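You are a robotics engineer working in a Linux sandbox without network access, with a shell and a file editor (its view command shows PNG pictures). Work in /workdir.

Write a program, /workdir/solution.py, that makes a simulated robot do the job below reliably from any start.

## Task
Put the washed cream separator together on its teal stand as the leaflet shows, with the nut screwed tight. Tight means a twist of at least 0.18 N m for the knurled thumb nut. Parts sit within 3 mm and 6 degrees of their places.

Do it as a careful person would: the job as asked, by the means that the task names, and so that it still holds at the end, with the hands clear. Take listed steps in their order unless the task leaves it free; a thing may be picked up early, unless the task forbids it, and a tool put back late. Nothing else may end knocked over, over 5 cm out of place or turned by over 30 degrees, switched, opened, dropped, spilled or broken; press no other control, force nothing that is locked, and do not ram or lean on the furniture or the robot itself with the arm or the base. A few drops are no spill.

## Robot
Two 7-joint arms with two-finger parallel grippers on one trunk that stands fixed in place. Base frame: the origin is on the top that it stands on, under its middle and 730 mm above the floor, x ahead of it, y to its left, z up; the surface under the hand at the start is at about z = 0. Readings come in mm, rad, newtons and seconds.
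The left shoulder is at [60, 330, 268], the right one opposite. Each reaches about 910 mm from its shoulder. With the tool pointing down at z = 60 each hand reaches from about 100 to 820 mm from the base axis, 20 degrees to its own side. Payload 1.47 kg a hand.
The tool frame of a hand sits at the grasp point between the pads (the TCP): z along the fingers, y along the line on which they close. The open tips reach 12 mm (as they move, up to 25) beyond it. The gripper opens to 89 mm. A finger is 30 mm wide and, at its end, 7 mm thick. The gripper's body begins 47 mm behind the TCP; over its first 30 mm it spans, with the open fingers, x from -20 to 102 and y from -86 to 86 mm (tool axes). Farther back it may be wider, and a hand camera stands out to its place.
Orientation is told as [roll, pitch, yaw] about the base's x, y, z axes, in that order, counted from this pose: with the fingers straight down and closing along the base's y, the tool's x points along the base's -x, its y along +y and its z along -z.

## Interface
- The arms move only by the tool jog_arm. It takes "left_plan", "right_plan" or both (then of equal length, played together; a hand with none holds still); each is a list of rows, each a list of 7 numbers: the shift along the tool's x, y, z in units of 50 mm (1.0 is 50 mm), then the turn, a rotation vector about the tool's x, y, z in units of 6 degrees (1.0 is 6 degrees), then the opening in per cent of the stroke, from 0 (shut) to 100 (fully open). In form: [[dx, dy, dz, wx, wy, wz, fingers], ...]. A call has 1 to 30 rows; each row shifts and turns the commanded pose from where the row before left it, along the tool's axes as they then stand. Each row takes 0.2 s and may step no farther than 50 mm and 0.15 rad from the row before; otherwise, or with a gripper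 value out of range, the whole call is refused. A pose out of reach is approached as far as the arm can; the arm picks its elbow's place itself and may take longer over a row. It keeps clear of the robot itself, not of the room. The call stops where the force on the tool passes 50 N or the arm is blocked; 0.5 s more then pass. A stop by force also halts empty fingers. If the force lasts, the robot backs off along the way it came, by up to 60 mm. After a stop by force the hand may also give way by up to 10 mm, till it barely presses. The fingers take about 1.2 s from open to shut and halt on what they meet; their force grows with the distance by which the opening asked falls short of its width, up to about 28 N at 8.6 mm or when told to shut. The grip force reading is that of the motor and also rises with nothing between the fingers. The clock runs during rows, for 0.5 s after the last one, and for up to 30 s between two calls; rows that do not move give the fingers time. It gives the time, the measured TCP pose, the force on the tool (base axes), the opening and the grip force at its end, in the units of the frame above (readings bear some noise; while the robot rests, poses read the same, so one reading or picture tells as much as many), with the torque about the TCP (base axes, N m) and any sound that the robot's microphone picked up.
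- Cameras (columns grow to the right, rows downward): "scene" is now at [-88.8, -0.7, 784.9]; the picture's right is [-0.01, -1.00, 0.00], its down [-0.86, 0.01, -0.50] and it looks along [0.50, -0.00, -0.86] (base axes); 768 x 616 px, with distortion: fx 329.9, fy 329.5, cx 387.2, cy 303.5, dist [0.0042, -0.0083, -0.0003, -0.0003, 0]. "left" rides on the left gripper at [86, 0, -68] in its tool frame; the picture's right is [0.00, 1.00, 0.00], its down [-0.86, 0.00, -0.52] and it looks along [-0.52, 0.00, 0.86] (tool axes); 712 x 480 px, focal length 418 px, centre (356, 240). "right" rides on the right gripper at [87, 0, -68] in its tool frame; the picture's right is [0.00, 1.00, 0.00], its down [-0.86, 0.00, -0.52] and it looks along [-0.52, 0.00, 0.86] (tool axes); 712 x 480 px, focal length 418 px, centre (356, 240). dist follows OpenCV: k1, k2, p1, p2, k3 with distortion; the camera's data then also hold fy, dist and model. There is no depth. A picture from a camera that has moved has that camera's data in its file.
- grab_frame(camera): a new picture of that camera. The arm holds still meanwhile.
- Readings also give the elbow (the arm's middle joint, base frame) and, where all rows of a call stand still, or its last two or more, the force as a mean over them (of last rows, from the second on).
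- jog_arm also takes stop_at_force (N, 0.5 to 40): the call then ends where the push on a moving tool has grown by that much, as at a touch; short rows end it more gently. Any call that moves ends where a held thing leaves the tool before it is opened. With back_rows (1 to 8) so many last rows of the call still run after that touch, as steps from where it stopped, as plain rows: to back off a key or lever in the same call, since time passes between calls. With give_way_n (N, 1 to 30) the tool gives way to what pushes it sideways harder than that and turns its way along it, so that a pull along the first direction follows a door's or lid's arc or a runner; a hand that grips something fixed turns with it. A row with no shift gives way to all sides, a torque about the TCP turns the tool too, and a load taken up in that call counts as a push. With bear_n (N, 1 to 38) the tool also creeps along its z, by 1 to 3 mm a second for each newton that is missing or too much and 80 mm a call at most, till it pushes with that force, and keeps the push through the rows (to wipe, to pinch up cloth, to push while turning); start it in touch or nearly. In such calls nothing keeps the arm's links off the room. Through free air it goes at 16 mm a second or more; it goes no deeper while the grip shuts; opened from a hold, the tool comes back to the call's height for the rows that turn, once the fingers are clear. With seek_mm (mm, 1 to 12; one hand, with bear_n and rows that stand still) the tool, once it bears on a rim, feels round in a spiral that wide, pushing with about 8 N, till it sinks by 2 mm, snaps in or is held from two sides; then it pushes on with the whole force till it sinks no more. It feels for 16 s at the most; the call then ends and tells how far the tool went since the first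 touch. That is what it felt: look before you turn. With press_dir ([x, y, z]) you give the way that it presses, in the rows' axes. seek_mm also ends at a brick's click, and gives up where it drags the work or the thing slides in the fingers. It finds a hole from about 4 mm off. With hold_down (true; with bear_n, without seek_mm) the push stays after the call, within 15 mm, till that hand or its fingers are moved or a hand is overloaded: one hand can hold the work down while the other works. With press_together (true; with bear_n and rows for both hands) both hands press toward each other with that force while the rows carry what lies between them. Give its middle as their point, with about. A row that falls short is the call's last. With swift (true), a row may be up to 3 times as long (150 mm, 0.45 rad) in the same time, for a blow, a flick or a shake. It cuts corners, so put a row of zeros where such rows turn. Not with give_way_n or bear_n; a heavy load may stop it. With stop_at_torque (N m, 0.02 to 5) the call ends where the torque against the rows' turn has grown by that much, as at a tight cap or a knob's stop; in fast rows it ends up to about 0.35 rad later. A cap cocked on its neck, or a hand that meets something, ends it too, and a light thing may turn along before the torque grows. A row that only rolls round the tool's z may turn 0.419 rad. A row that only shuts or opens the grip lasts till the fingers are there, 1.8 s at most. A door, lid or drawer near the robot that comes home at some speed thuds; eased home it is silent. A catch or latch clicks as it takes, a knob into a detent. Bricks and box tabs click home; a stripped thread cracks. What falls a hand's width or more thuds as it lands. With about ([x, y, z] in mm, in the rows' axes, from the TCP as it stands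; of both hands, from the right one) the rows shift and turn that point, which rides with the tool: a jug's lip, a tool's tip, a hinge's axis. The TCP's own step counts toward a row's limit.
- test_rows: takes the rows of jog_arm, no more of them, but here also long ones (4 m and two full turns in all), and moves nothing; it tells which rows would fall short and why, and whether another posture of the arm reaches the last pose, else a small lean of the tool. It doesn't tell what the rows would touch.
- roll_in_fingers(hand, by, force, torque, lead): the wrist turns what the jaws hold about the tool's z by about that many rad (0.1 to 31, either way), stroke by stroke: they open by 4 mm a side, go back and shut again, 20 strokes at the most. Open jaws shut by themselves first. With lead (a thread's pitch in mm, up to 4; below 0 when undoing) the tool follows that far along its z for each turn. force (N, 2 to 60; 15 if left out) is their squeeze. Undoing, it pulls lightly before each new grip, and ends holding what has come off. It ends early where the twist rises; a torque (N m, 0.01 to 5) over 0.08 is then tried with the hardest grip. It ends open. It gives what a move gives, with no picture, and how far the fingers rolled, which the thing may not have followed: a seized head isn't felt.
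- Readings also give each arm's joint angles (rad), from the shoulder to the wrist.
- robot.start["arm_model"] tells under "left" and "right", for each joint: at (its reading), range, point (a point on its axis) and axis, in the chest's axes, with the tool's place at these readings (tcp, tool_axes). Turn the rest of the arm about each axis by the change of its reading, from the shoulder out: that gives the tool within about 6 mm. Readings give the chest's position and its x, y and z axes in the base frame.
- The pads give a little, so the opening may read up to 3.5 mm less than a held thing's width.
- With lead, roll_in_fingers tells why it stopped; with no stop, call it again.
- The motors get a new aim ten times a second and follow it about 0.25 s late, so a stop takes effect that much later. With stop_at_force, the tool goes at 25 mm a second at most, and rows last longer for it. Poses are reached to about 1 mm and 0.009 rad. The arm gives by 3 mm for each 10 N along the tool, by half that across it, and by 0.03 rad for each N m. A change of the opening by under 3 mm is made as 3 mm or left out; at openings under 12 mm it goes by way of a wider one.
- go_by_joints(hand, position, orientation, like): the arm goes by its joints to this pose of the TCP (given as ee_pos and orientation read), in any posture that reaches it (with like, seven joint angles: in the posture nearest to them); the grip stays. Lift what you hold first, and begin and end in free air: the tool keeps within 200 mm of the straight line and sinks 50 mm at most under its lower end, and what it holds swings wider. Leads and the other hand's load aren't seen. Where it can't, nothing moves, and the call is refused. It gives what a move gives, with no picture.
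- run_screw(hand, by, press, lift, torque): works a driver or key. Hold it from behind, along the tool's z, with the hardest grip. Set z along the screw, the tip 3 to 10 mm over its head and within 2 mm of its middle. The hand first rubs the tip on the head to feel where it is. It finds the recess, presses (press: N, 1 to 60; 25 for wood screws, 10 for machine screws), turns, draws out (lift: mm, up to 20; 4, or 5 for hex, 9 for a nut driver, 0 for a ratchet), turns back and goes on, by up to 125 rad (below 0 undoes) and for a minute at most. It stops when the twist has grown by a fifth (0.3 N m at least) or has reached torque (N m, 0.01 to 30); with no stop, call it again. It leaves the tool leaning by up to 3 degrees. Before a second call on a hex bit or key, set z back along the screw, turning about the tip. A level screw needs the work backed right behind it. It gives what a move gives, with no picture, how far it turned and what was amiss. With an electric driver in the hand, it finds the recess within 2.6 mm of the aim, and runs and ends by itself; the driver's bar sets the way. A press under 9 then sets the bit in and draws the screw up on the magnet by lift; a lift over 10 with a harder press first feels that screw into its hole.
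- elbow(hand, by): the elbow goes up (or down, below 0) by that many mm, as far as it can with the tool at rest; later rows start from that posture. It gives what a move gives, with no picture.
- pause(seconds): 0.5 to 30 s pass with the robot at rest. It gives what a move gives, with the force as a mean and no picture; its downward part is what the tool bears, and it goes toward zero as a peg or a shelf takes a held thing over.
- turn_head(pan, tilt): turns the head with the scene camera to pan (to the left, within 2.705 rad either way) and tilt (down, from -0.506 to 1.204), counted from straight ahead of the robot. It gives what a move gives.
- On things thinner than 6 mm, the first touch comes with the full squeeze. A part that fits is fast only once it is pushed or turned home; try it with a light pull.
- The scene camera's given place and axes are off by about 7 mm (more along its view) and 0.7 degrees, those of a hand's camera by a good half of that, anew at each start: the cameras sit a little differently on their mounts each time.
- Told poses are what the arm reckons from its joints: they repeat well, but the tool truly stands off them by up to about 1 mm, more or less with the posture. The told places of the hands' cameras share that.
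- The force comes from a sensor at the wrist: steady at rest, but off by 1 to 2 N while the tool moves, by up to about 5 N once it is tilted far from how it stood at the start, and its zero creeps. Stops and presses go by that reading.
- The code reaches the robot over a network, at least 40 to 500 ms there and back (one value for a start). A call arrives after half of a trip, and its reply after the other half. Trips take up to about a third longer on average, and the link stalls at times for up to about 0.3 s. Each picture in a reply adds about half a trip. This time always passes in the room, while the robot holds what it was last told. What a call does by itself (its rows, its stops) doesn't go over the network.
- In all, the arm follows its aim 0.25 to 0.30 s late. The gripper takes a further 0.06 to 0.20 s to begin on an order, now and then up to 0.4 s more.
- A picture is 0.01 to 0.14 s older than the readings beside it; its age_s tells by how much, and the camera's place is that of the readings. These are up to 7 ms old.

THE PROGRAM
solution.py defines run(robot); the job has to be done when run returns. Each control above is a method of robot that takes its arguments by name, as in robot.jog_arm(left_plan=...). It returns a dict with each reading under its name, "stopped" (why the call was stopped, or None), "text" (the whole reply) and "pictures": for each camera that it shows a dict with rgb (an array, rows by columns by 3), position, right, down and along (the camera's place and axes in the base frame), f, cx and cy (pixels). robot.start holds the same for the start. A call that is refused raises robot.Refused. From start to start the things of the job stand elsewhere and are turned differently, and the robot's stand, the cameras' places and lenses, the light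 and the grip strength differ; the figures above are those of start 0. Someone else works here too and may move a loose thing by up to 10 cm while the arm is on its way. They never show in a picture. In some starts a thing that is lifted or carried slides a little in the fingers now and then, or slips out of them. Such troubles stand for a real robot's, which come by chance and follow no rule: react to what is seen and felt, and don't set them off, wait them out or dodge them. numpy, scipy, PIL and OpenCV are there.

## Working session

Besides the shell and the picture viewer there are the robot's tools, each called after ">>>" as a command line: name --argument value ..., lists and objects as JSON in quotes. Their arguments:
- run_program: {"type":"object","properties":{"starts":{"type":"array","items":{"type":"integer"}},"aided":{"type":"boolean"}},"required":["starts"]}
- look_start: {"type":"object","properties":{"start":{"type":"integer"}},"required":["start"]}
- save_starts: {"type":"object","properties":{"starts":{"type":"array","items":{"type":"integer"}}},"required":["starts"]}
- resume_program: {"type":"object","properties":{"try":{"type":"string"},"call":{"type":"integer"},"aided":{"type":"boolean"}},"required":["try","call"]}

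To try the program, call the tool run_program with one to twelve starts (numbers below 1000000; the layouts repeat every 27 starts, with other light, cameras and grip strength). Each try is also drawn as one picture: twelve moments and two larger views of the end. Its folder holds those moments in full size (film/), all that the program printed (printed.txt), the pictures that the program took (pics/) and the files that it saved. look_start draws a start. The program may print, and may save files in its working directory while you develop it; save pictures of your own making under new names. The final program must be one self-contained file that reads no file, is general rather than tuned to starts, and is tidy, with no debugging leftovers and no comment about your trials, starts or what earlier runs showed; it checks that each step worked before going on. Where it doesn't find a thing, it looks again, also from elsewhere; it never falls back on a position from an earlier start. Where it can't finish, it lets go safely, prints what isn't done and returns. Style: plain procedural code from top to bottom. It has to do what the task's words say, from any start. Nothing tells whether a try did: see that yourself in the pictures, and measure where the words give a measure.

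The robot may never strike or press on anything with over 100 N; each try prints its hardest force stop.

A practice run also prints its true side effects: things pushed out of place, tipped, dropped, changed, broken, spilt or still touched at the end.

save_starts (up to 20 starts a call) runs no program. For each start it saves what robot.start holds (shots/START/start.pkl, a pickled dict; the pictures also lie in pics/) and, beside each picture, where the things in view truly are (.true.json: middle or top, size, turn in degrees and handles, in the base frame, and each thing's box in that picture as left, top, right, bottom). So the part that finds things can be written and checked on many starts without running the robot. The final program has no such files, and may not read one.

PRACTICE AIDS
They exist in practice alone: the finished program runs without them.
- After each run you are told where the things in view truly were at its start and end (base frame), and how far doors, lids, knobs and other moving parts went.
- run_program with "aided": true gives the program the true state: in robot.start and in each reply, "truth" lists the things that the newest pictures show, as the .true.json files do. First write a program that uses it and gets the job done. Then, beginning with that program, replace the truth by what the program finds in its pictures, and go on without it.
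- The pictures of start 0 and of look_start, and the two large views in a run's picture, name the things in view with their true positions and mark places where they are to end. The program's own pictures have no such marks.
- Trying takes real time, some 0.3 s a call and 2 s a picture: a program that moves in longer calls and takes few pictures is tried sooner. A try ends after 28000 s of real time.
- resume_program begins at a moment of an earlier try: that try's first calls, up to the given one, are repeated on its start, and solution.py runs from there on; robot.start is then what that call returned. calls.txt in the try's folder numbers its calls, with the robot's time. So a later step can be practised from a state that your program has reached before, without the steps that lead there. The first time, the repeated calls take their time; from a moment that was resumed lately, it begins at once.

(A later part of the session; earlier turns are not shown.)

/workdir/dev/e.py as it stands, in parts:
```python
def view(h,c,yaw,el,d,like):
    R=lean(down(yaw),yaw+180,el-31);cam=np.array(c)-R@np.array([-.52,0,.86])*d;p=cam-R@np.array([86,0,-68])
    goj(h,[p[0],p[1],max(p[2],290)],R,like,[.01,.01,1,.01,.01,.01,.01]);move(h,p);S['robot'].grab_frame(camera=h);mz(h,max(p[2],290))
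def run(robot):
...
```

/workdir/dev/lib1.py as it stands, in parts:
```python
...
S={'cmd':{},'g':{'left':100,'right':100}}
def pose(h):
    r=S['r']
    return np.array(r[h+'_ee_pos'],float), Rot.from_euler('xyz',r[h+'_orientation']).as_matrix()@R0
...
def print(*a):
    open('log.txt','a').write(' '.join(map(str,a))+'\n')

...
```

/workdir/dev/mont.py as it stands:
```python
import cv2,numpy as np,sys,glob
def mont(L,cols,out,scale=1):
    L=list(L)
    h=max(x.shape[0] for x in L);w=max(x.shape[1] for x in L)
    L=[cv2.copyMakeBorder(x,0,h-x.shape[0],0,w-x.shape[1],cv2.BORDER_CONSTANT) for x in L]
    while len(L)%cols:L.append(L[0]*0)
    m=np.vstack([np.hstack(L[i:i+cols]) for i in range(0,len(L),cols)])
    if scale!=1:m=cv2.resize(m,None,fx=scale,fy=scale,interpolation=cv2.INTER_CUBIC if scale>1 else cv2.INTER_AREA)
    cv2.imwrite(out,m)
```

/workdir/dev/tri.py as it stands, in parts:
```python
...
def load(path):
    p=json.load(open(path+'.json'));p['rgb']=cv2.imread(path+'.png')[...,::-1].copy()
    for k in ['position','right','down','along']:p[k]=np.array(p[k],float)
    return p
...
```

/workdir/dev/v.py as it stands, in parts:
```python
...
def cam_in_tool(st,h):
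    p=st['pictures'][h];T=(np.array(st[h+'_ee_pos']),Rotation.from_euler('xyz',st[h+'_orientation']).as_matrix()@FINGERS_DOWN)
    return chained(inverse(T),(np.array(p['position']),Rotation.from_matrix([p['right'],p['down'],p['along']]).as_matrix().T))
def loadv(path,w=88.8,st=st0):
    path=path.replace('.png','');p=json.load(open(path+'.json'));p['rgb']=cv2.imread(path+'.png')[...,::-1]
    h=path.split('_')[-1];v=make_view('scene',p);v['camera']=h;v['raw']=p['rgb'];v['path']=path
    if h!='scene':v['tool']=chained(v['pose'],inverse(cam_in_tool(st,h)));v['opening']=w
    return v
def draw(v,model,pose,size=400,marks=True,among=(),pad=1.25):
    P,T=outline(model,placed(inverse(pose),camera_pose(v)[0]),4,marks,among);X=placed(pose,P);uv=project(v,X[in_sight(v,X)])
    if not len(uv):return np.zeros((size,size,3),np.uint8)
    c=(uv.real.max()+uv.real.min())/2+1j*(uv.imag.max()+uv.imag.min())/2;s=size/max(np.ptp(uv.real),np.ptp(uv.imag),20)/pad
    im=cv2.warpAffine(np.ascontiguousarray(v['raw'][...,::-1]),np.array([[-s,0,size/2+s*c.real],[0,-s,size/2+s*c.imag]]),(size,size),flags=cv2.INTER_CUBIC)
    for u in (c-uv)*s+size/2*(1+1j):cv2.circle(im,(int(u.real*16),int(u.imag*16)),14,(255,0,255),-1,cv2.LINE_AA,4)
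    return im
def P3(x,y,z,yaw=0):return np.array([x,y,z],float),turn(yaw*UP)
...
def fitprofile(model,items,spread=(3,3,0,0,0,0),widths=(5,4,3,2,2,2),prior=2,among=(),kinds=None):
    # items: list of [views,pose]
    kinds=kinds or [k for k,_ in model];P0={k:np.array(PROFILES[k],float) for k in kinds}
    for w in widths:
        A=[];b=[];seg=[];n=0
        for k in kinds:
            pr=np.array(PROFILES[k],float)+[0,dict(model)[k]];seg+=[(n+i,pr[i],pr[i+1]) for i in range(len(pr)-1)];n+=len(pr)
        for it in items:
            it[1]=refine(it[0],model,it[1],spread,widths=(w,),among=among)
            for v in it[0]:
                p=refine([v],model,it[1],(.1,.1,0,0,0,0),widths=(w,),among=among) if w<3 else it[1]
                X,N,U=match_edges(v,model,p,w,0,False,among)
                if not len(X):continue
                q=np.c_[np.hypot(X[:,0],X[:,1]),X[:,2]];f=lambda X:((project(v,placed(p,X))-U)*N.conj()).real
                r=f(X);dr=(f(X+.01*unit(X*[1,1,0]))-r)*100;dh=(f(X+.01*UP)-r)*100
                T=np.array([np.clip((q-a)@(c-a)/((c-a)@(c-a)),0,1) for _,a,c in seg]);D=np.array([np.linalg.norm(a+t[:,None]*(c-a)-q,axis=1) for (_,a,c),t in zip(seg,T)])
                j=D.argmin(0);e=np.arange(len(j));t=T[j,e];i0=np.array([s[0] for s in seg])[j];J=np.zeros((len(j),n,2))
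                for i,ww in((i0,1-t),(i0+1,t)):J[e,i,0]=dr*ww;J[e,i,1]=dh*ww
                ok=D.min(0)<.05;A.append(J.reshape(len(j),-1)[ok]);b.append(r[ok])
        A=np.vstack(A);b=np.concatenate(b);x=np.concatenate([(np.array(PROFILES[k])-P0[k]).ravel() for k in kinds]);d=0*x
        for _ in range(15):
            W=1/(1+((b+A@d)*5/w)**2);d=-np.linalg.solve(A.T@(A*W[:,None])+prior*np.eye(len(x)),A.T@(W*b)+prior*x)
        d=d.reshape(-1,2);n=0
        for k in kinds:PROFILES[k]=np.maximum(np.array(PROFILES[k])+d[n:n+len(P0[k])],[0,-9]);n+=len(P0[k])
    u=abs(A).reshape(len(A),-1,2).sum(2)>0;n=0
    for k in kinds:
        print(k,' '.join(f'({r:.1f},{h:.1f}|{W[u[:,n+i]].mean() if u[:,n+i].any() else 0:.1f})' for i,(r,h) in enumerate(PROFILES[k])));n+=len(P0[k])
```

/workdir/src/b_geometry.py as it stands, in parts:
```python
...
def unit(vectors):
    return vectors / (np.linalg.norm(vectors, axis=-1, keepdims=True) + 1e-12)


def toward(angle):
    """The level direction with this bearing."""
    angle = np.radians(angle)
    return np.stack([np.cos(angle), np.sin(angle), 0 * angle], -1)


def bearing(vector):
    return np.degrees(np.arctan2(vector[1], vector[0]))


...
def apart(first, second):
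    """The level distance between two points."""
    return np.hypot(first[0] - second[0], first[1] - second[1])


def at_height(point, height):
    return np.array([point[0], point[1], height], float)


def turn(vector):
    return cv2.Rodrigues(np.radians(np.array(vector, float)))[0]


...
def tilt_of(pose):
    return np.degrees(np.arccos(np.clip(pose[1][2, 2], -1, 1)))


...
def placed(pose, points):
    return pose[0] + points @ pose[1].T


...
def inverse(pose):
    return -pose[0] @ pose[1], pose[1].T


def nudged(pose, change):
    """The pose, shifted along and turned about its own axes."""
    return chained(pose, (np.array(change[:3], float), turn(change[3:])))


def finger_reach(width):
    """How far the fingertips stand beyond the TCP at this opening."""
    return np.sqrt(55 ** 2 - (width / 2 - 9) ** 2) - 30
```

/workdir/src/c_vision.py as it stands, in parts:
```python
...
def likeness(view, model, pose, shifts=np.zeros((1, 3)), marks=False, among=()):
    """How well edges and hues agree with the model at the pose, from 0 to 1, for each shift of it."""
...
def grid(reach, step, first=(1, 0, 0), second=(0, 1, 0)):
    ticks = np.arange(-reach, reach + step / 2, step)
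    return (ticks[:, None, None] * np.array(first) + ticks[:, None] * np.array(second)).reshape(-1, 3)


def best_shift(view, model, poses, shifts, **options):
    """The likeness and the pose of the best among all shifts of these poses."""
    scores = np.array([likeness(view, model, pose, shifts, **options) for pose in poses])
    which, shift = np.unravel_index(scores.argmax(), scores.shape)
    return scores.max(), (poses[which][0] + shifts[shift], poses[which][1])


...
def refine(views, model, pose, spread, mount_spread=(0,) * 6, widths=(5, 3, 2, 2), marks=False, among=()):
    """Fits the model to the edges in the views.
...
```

View /workdir/dev/a.png

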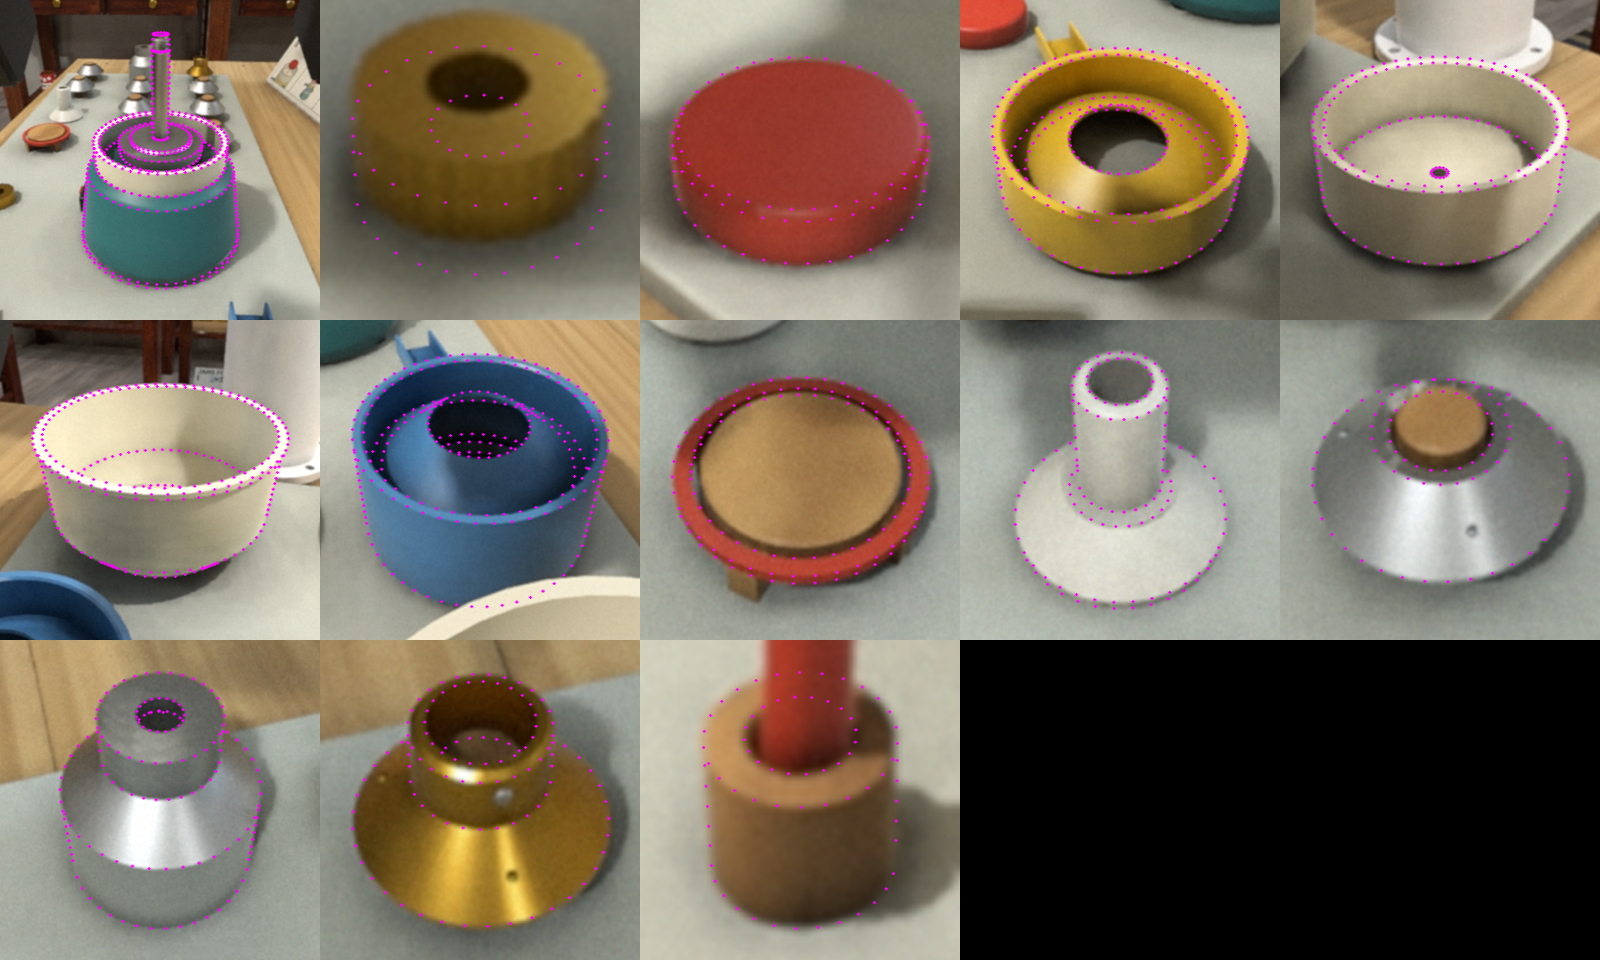

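```bash
cd /workdir/dev; cat > t.py <<'E'
from v import *
import v as vv
A=[loadv(f) for f in sorted(glob.glob('../runs/005_start0/pics/*.png'))[3:]];B=[loadv(f) for f in sorted(glob.glob('../runs/032_start0/pics/*.png'))[3:]]
HUES['nut']=(.5,.38,.12);m=[('nut',0)];out=[]
for V in ([A[i] for i in [7,8,9,10,12,4]],[B[i] for i in (24,25,26,13,27)]):
    G=np.vstack([grid(14,1)+z*UP for z in range(-4,12)]);p=P3(551,39,12)
    s=sum(likeness(v,m,p,G) for v in V)/len(V);p=(p[0]+G[s.argmax()],p[1]);print(s.max(),p[0]);p=refine(V,m,p,(2,2,2,3,3,0));print(p[0],tilt_of(p))
    for v in V:out.append(draw(v,m,p,260,pad=1.8));s,q=best_shift(v,m,[P3(551,39,12)],grid(20,.5));print('  ',round(s,2),q[0])
mont(out,6,'a.png')
E
python t.py; grep -h -i "nut" ../runs/02[4-6]*/log.txt | head -5
```

```text
0.632148759555057 [550.  32.  12.]
[549.9652424   31.56984805  11.84227384] 0.2970748104128995
   0.72 [551.  31.  12.]
   0.62 [550.5  31.5  12. ]
   0.55 [550.   31.5  12. ]
   0.65 [550.   31.5  12. ]
   0.74 [550.  32.  12.]
   0.81 [550.5  32.5  12. ]
0.7262776967286084 [550.  32.  12.]
[549.67312648  31.57924037  11.60244241] 0.2872883527706089
   0.85 [550.  32.  12.]
   0.79 [549.5  32.   12. ]
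   0.72 [549.5  31.5  12. ]
   0.82 [548.5  32.5  12. ]
   0.58 [550.   31.5  12. ]
   = [('knurled thumb nut', [415.0, -66.0, 193.0], -54.0, 0, [187.0, 199.0])]
   = [('knurled thumb nut', [416.0, -66.0, 185.0], -54.0, 0, [179.0, 191.0])]
   = [('knurled thumb nut', [419.0, -65.0, 183.0], -15.0, 0, [177.0, 189.0])]
```

View /workdir/dev/a.png

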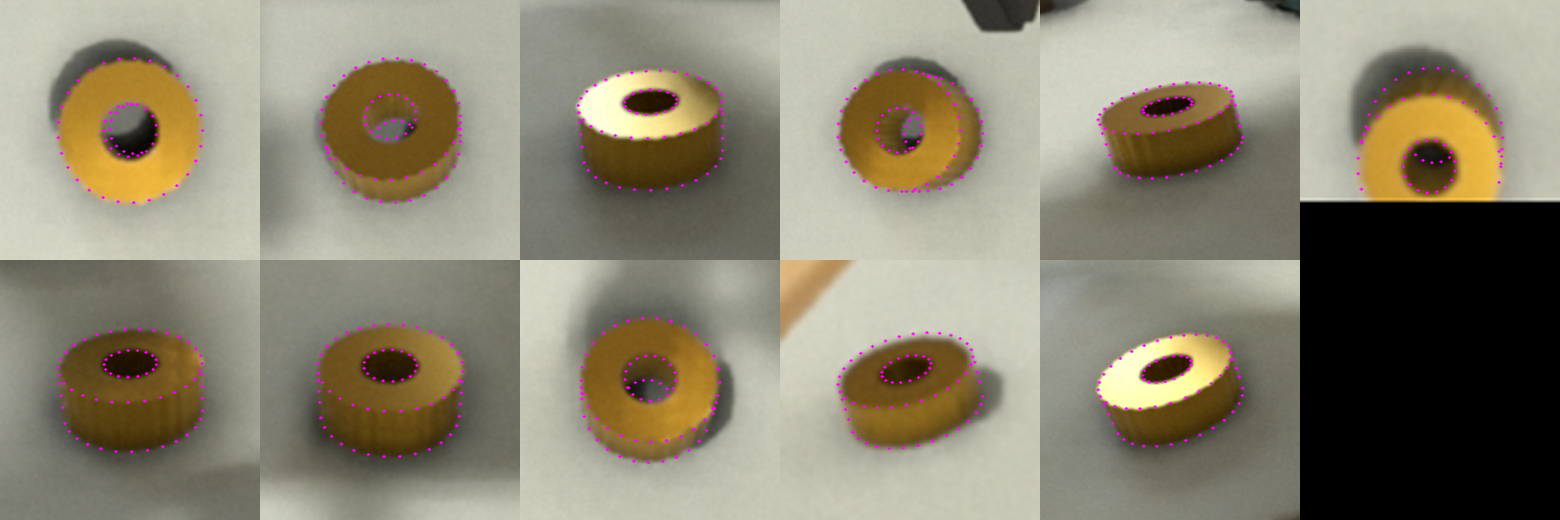

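```bash
cd /workdir; cat > src/a_head.py <<'E'
"""Puts the cream separator together on its stand, in the order of the leaflet.

Lengths are in mm and angles in degrees. A pose is a position and a matrix of axes; the pose of a
part is that of the middle of its foot. A model is a list of (shape, height of its foot).
"""
from itertools import permutations, product

import cv2
import numpy as np
from scipy.optimize import least_squares
from scipy.spatial.transform import Rotation

UP = np.array([0.0, 0.0, 1.0])
FINGERS_DOWN = np.diag([-1.0, 1.0, -1.0])
BOARD = 12.0

# Round shapes: half of the cross-section, as (radius, height).
PROFILES = {
    "stand": [(68, 2), (58, 65), (51.2, 71.6)],
    "collar": [(51.2, 71.6), (51.2, 89.7), (46.8, 89.2), (46.8, 71.4)],
    "spindle": [(32, 79), (32.2, 87.7), (23, 88), (23.1, 90.8), (5.9, 90.8), (5.9, 157), (5.2, 167), (0, 167)],
    "seal": [(29.5, 0), (29.5, 3), (25.3, 3), (25.3, 0)],
    "peg": [(23, -14), (23, 4.5), (0, 4.5)],
    "distributor": [(25, 0), (25, 3.2), (11.7, 13.2), (9.5, 15), (9.5, 45.5), (6.6, 46.4), (6.6, 0)],
    "disc": [(26, 0), (13.4, 13.3), (10.1, 13.3)],
    "parting disc": [(26, 0), (13.5, 13.6), (13.3, 27.2), (10.1, 28.3), (10.1, 12.7)],
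    "hood": [(30.6, 0), (30.5, 36.1), (17.2, 49.8), (17.3, 65.2), (6.5, 65.2), (6.5, 57)],
    "nut": [(15, 0), (15, 12), (5.8, 12), (5.8, 0)],
    "skim pan": [(51.1, 6), (51.1, 57.8), (46.8, 57.2), (46.8, 33), (20.7, 58)],
    "cream pan": [(51.1, 6), (51.1, 35.8), (46.8, 35.2), (46.8, 8), (20.6, 25.6)],
    "float chamber": [(51.1, 6), (51.1, 39.9), (46.8, 39.2), (46.8, 9), (3.7, 9)],
    "float": [(28, 2), (27.8, 14), (26, 16), (0, 16)],
    "tank": [(51, 6), (70, 28), (73, 78), (74.7, 78), (75, 81.3), (69.7, 81.3), (67, 29), (46, 9), (11, 9),
             (11, 28), (6.6, 27), (6.6, 9)],
    "tap": [(0, 0), (4.2, 0), (5.5, 20), (5.5, 80)],
    "holder": [(13, 0), (13, 23.7), (7.3, 23.7)],
}
# Square shapes: the middle, the half sizes and the pitch of each box.
BOXES = {
    "switch": [((-5, -66, 30), (4.5, 3, 5), 0)],
    "cross": [((0, 0, -7), (33, 3, 7), 0), ((0, 0, -7), (3, 33, 7), 0)],
    "skim spout": [((81, 0, 35), (30.5, 10.5, 6), 6)],
    "cream spout": [((81, 0, 13), (30.5, 10.5, 6), 6)],
    "handle": [((13, 0, 87), (21, 5, 7), 0)],
}
# Hues, as the shares of red, green and blue.
RED, BRASS, WOOD = (0.6, 0.22, 0.18), (0.51, 0.37, 0.12), (0.47, 0.33, 0.2)
TEAL, BLUE, YELLOW = (0.2, 0.4, 0.4), (0.19, 0.33, 0.48), (0.5, 0.39, 0.11)
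STEEL, IVORY = (0.335, 0.335, 0.33), (0.365, 0.345, 0.29)
HUES = {"stand": TEAL, "collar": IVORY, "spindle": STEEL, "switch": RED, "seal": RED, "peg": WOOD,
        "cross": WOOD, "distributor": IVORY, "disc": STEEL, "parting disc": BRASS, "hood": STEEL, "nut": BRASS,
        "skim pan": BLUE, "skim spout": BLUE, "cream pan": YELLOW, "cream spout": YELLOW,
        "float chamber": IVORY, "float": RED, "tank": IVORY, "tap": RED, "handle": RED, "holder": WOOD}
STAND = [("stand", 0), ("collar", 0), ("spindle", 0)]
E
cat > src/c_vision.py <<'E'


# ---------------------------------------------------------------- pictures

def make_view(camera, picture):
    """Prepares a picture: its smoothed colours, their hues and the directions of its edges."""
    rgb = cv2.GaussianBlur(np.asarray(picture["rgb"], np.float32), (0, 0), 0.8)
    shade = np.log(rgb + 25)
    slope = (cv2.Sobel(shade, -1, 1, 0) + 1j * cv2.Sobel(shade, -1, 0, 1)) / 8
    axes = Rotation.from_matrix([picture["right"], picture["down"], picture["along"]]).as_matrix().T
    return {"camera": camera, "pose": (np.array(picture["position"], float), axes), "rgb": rgb,
            "focal": picture["f"], "centre": picture["cx"] - 0.5 + 1j * (picture["cy"] - 0.5),
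            "edges": (slope ** 2).sum(2) / ((abs(slope) ** 2).sum(2) + 0.0012),
            "hues": (rgb + 2) / (rgb + 2).sum(2, keepdims=True), "glare": rgb.max(2) > 245,
            "free": np.pad(np.full(np.subtract(rgb.shape[:2], 6), 2000, np.float32), 3)}


def camera_pose(view, change=0.0):
    return nudged(view["pose"], state["mount"][view["camera"]] + change)


def project(view, points, change=0.0):
    """The pixels of points, as complex numbers: column + i row."""
    eye, axes = camera_pose(view, change)
    local = (points - eye) @ axes
    return (local[..., 0] + 1j * local[..., 1]) / np.maximum(local[..., 2], 1) * view["focal"] + view["centre"]


def depth(view, points):
    eye, axes = camera_pose(view)
    return points @ axes[:, 2] - eye @ axes[:, 2]


def covered(view, corners):
    """The view without all that lies behind the body with these corners."""
    pixels = project(view, corners)
    hull = cv2.convexHull(np.int32(np.c_[pixels.real, pixels.imag]))
    body = cv2.fillConvexPoly(np.full_like(view["free"], 2000), hull, float(depth(view, corners).mean()))
    return {**view, "free": np.minimum(view["free"], body)}


def without_fingers(view, tool, width):
    tip, pad = finger_reach(width), width / 2
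    for side in (-1, 1):
        for inner, outer, front, back in ((-1, 14, 1, -38), (-6, 38, -36, -65)):
            corners = product((-16, 16), (side * (pad + inner), side * (pad + outer)), (tip + front, tip + back))
            view = covered(view, placed(tool, np.array(list(corners))))
    return view


def look(camera):
    view = make_view(camera, command("grab_frame", camera=camera)["pictures"][camera])
    return view if camera == "scene" else without_fingers(view, tool_pose(camera), opening(camera))


def pixels_of(view, points):
    """The rows and columns of points, and which of them are in the picture and not covered."""
    pixels, (rows, columns) = project(view, points) + 0.5 + 0.5j, view["free"].shape
    index = np.clip(pixels.imag, 0, rows - 1).astype(int), np.clip(pixels.real, 0, columns - 1).astype(int)
    return index, abs(depth(view, points)) < view["free"][index]


# ---------------------------------------------------------------- what a model looks like

def walls_of(model):
    """The straight pieces of the cross-sections, each as two radii and heights."""
    walls = [(r0, h0 + foot, r1, h1 + foot) for shape, foot in model if shape in PROFILES
             for (r0, h0), (r1, h1) in zip(PROFILES[shape], PROFILES[shape][1:])]
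    return np.array(walls, float).reshape(-1, 4)


def faces_of(model, eye):
    """The faces of the boxes that are turned to the eye, each as its middle and two half sides."""
    faces = []
    for shape, foot in model:
        for middle, halves, pitch in BOXES.get(shape, []):
            for (out, first, second), side in product(permutations((turn((0, pitch, 0)) * halves).T), (-1, 1)):
                centre = middle + foot * UP + side * out
                if side * out @ (eye - centre) > 0:
                    faces.append((centre, first, second))
    return faces


def unhidden(model, points, eye):
    """Tells which points the round walls of a model leave in view of the eye."""
    r0, h0, r1, h1 = walls_of(model).T[..., None]
    h1 = h1 + 0.01 * (h1 == h0)
    flare = (r1 - r0) / (h1 - h0)
    (x, y, z), (dx, dy, dz) = points.T, unit(eye - points).T
    radius = r0 + flare * (z - h0)
    a = dx ** 2 + dy ** 2 - (flare * dz) ** 2 + 1e-12
    b = x * dx + y * dy - radius * flare * dz
    square = b ** 2 - a * (x ** 2 + y ** 2 - radius ** 2)
    seen = np.ones(len(points), bool)
    for sign in (-1, 1):
        way = (sign * np.sqrt(abs(square)) - b) / a
        height = z + way * dz
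        seen &= ~((square > 0) & (way > 0.8) & ((height - h0) * (height - h1) <= 0)).any(0)
    return seen


def outline(model, eye, spacing, among):
    """Points on the edges that a model shows to the eye, and the directions of the edges there."""
    walls, points, tangents = walls_of(model), [], []
    for radius, height in np.unique(walls.reshape(-1, 2), axis=0):
        angles = np.linspace(0, 360, int(30 * radius ** 0.5 / spacing), endpoint=False)
        points.append(radius * toward(angles) + height * UP)
        tangents.append(toward(angles + 90))
    lines = [(centre + side * first - second, centre + side * first + second)
             for centre, first, second in faces_of(model, eye) for side in (-1, 1)]
    for r0, h0, r1, h1 in walls[walls[:, 1] != walls[:, 3]]:
        cosine = (r0 + (r1 - r0) * (eye[2] - h0) / (h1 - h0)) / (np.hypot(*eye[:2]) + 1e-6)
        for side in (-1, 1) if abs(cosine) < 1 else ():
            flank = toward(bearing(eye) + side * np.degrees(np.arccos(cosine)))
            lines.append((r0 * flank + h0 * UP, r1 * flank + h1 * UP))
    for first, last in lines:
        count = int(np.linalg.norm(last - first) / spacing)
        points.append(np.linspace(first, last, count + 2)[1:-1])
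        tangents.append(np.tile(unit(last - first), (count, 1)))
    points, tangents = np.vstack(points), np.vstack(tangents)
    seen = unhidden([*model, *among], points, eye)
    return points[seen], tangents[seen]


def skin(model, eye, among):
    """Points on the faces that a model shows to the eye, and their hues."""
    points, hues = [], []
    for piece in model:
        for r0, h0, r1, h1 in walls_of([piece]):
            count = int(np.sqrt(np.hypot(r1 - r0, h1 - h0) * (r0 + r1)) / 2) + 3
            points += list((r0 + r1) / 2 * toward(np.arange(count) * 360 / count) + (h0 + h1) / 2 * UP)
        points += [centre + share * first for centre, first, _ in faces_of([piece], eye) for share in (-0.6, 0.6)]
        hues += [HUES[piece[0]]] * (len(points) - len(hues))
    seen = unhidden([*model, *among], np.array(points), eye)
    return np.array(points)[seen], np.array(hues)[seen]


# ---------------------------------------------------------------- matching models to pictures

def likeness(view, model, pose, shifts=np.zeros((1, 3)), among=()):
    """How well hues and edges agree with the model, from 0 to 1, for each shift of its pose."""
    eye = placed(inverse(pose), camera_pose(view)[0])
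    points, hues = skin(model, eye, among)
    index, seen = pixels_of(view, placed(pose, points) + shifts[:, None])
    seen &= ~view["glare"][index]
    miss = np.linalg.norm(view["hues"][index] - hues, axis=2) / (0.07 + 0.2 * np.linalg.norm(hues - 1 / 3, axis=1))
    scores = (seen / (1 + miss ** 4)).sum(1) / np.maximum(seen.sum(1), 1)
    scores[scores < 0.25] = 0
    if scores.any():
        points, tangents = outline(model, eye, 4, among)
        index, seen = pixels_of(view, placed(pose, points) + shifts[scores > 0, None])
        agreement = (view["edges"][index] * edge_normals(view, pose, points, tangents).conj() ** 2).real
        scores[scores > 0] *= (agreement * seen).sum(1) / np.maximum(seen.sum(1), 0.6 * len(points) + 1)
    return scores


def edge_normals(view, pose, points, tangents):
    along = project(view, placed(pose, points + 0.1 * tangents)) - project(view, placed(pose, points))
    return 1j * along / (abs(along) + 1e-9)


def grid(step, *reaches):
    """Shifts in steps, up to so far either way along x, y and z."""
    return np.array(list(product(*[np.arange(-reach, reach + step / 2, step) for reach in reaches])), float)


def best_match(views, model, poses, shifts=np.zeros((1, 3)), among=()):
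    """The likeness and the pose of the best among all shifts of these poses."""
    scores = np.mean([[likeness(view, model, pose, shifts, among) for pose in poses] for view in views], 0)
    which, shift = np.unravel_index(scores.argmax(), scores.shape)
    return scores.max(), (poses[which][0] + shifts[shift], poses[which][1])


def paired_edges(view, model, pose, width, change, among):
    """Pairs points of the outline with edges of the picture within so many pixels."""
    points, tangents = outline(model, placed(inverse(pose), camera_pose(view, change)[0]), 2, among)
    normals = edge_normals(view, pose, points, tangents)
    offsets = np.arange(-width, width + 0.1, 0.2)
    across = project(view, placed(pose, points), change)[:, None] + normals[:, None] * offsets
    before, after = [cv2.remap(view["rgb"], np.float32(side.real), np.float32(side.imag), cv2.INTER_CUBIC)
                     for side in (across - 0.6 * normals[:, None], across + 0.6 * normals[:, None])]
    contrast = np.linalg.norm(after - before, axis=2)
    peaks = contrast[:, 1:-1] * (contrast[:, 1:-1] >= np.maximum(contrast[:, :-2], contrast[:, 2:]))
    best, each = (np.sqrt(peaks) * np.exp(-(offsets[1:-1] / width) ** 2)).argmax(1), np.arange(len(points))
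    good = pixels_of(view, placed(pose, points))[1] & (peaks[each, best] > 5)
    return points[good], normals[good], across[each, best + 1][good]


def refined(views, model, pose, spread, mount_spread=(0,) * 6, widths=(5, 3, 2, 2), among=()):
    """Fits a model to the edges in the views.

    The spreads tell how far its pose and the camera's mount may be off, along and about their own axes.
    """
    spreads, values = np.array([*spread, *mount_spread], float), np.zeros(12)
    free = np.flatnonzero(spreads)
    for width in widths:
        pairs = [paired_edges(view, model, nudged(pose, values[:6]), width, values[6:], among) for view in views]
        misses = np.array([
            np.concatenate([((project(view, placed(nudged(pose, trial[:6]), points), trial[6:]) - pixels)
                             * normals.conj()).real for view, (points, normals, pixels) in zip(views, pairs)])
            for trial in [values, *(values + 0.01 * np.eye(12)[free])]])
        slopes, prior, step = (misses[1:] - misses[0]) / 0.01, 2 / spreads[free] ** 2, np.zeros(len(free))
        for _ in range(15):
            weighted = slopes / (1 + ((misses[0] + step @ slopes) * 5 / width) ** 2)
            step = -np.linalg.solve(weighted @ slopes.T + np.diag(prior),
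                                    weighted @ misses[0] + prior * values[free])
        values[free] += step
    state["mount"][views[0]["camera"]] += values[6:]
    return nudged(pose, values[:6])


def sightings(views, model, height, middle, reach, step=2.0):
    """The places around a middle where an upright model seems to stand, as (likeness, pose), the best first."""
    found, shifts = [], grid(step, 15 * step, 15 * step, 0)
    tiles = at_height(middle, height) + grid(30 * step, reach, reach, 0)
    for view in views:
        near = pixels_of(view, tiles[:, None] + shifts[::30])[1].any(1)
        found += [best_match([view], model, [(tile, np.eye(3))], shifts)
                  for tile in tiles[near] if apart(tile, middle) <= reach]
    found.sort(key=lambda entry: -entry[0])
    size = walls_of(model)[:, 0].max()
    return [(score, pose) for rank, (score, pose) in enumerate(found)
            if score > 0.2 and all(apart(pose[0], other[0]) > 1.5 * size for _, other in found[:rank])]
E
cd dev; sed -i 's/in_sight(v,X)/pixels_of(v,X)[1]/; s/,4,marks,among)/,4,among)/; s/refine(/refined(/g; s/match_edges(v,model,p,w,0,False,among)/paired_edges(v,model,p,w,0,among)/; s/v\[.opening.\]=w/v=without_fingers(v,v["tool"],w)/' v.py; cat > t.py <<'E'
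from v import *
import time
state['mount']={k:np.zeros(6) for k in state['mount']}
LAY={'skim pan':(215,55),'cream pan':(200,-85),'float chamber':(390,-150),'tank':(375,30)}
for s in range(27):
    T=json.load(open(glob.glob(f'/workdir/shots/{s}/pics/*scene.true.json')[0]));T=T if isinstance(T,list) else T['things'];t=[t for t in T if 'stand' in t['name']][0];S=P3(*t['centre'][:2],12,t['yaw'])
    v=loadv(glob.glob(f'/workdir/shots/{s}/pics/*scene.png')[0]);t0=time.time()
    r=sightings([v],STAND,12,(450,0),450,4);o=[s,round(time.time()-t0,1),[(round(a,2),round(apart(p[0],S[0]))) for a,p in r[:2]]]
    if s%3==0:
      v=loadv(glob.glob(f'/workdir/shots/{s}/pics/*left.png')[0])
      for k,xy in LAY.items():
        t0=time.time();r=sightings([v],[(k,0)],12,S[0],540);o+=[k,round(time.time()-t0,1),[(round(a,2),round(apart(p[0],placed(S,np.r_[xy,0])))) for a,p in r[:2]]]
    print(str(o).replace('np.float64',''))
E
python t.py
```

```text
[0, 1.4, [((0.58), 13), ((0.24), 396)], 'skim pan', 0.6, [], 'cream pan', 0.7, [((0.73), 5)], 'float chamber', 1.6, [((0.46), 454), ((0.23), 635)], 'tank', 2.8, [((0.24), 411), ((0.21), 709)]]
[1, 1.3, [((0.52), 16), ((0.23), 392)]]
[2, 1.3, [((0.46), 29)]]
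[3, 1.3, [((0.56), 18), ((0.25), 415)], 'skim pan', 0.7, [], 'cream pan', 0.7, [((0.76), 1)], 'float chamber', 1.6, [((0.34), 449), ((0.29), 817)], 'tank', 2.9, [((0.2), 633)]]
[4, 1.3, [((0.47), 32)]]
[5, 1.4, [((0.54), 11), ((0.21), 408)]]
[6, 1.3, [((0.53), 16), ((0.22), 412)], 'skim pan', 0.6, [], 'cream pan', 0.7, [((0.79), 4)], 'float chamber', 1.7, [((0.34), 459), ((0.28), 569)], 'tank', 2.9, [((0.2), 551)]]
[7, 1.3, [((0.59), 8), ((0.21), 397)]]
[8, 1.3, [((0.54), 20)]]
[9, 1.3, [((0.51), 12)], 'skim pan', 0.7, [], 'cream pan', 0.8, [((0.78), 4)], 'float chamber', 1.6, [((0.36), 457), ((0.28), 797)], 'tank', 2.8, [((0.21), 561), ((0.2), 533)]]
[10, 1.4, [((0.59), 9), ((0.24), 407)]]
[11, 1.3, [((0.52), 20), ((0.21), 404)]]
[12, 1.3, [((0.54), 10)], 'skim pan', 0.6, [], 'cream pan', 0.7, [((0.31), 7)], 'float chamber', 1.6, [((0.44), 438), ((0.29), 826)], 'tank', 2.8, [((0.25), 397), ((0.22), 733)]]
[13, 1.3, [((0.58), 17), ((0.21), 376)]]
[14, 1.3, [((0.59), 5), ((0.27), 416)]]
[15, 1.4, [((0.59), 6), ((0.24), 411)], 'skim pan', 0.9, [((0.87), 4)], 'cream pan', 0.9, [((0.71), 5)], 'float chamber', 2.1, [((0.69), 8), ((0.37), 454)], 'tank', 3.8, [((0.28), 156), ((0.22), 640)]]
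[16, 1.4, [((0.59), 11), ((0.26), 420)]]
[17, 1.3, [((0.59), 9), ((0.25), 401)]]
[18, 1.2, [((0.42), 24)], 'skim pan', 0.7, [], 'cream pan', 0.8, [((0.79), 4)], 'float chamber', 1.7, [((0.41), 453), ((0.32), 8)], 'tank', 3.0, []]
[19, 1.5, [((0.54), 9)]]
[20, 1.3, [((0.58), 8), ((0.25), 414)]]
[21, 1.3, [((0.59), 12), ((0.21), 381)], 'skim pan', 0.9, [((0.84), 1)], 'cream pan', 0.9, [((0.73), 2)], 'float chamber', 2.1, [((0.74), 4), ((0.43), 455)], 'tank', 3.6, [((0.22), 729), ((0.21), 590)]]
[22, 1.3, [((0.56), 5), ((0.22), 408)]]
[23, 1.3, [((0.56), 3), ((0.22), 404)]]
[24, 1.3, [((0.59), 7), ((0.23), 413)], 'skim pan', 0.6, [], 'cream pan', 0.7, [((0.58), 3)], 'float chamber', 1.6, [((0.43), 446), ((0.27), 300)], 'tank', 2.8, [((0.23), 405)]]
[25, 1.2, [((0.55), 9), ((0.21), 404)]]
[26, 1.3, [((0.55), 11), ((0.23), 399)]]
```

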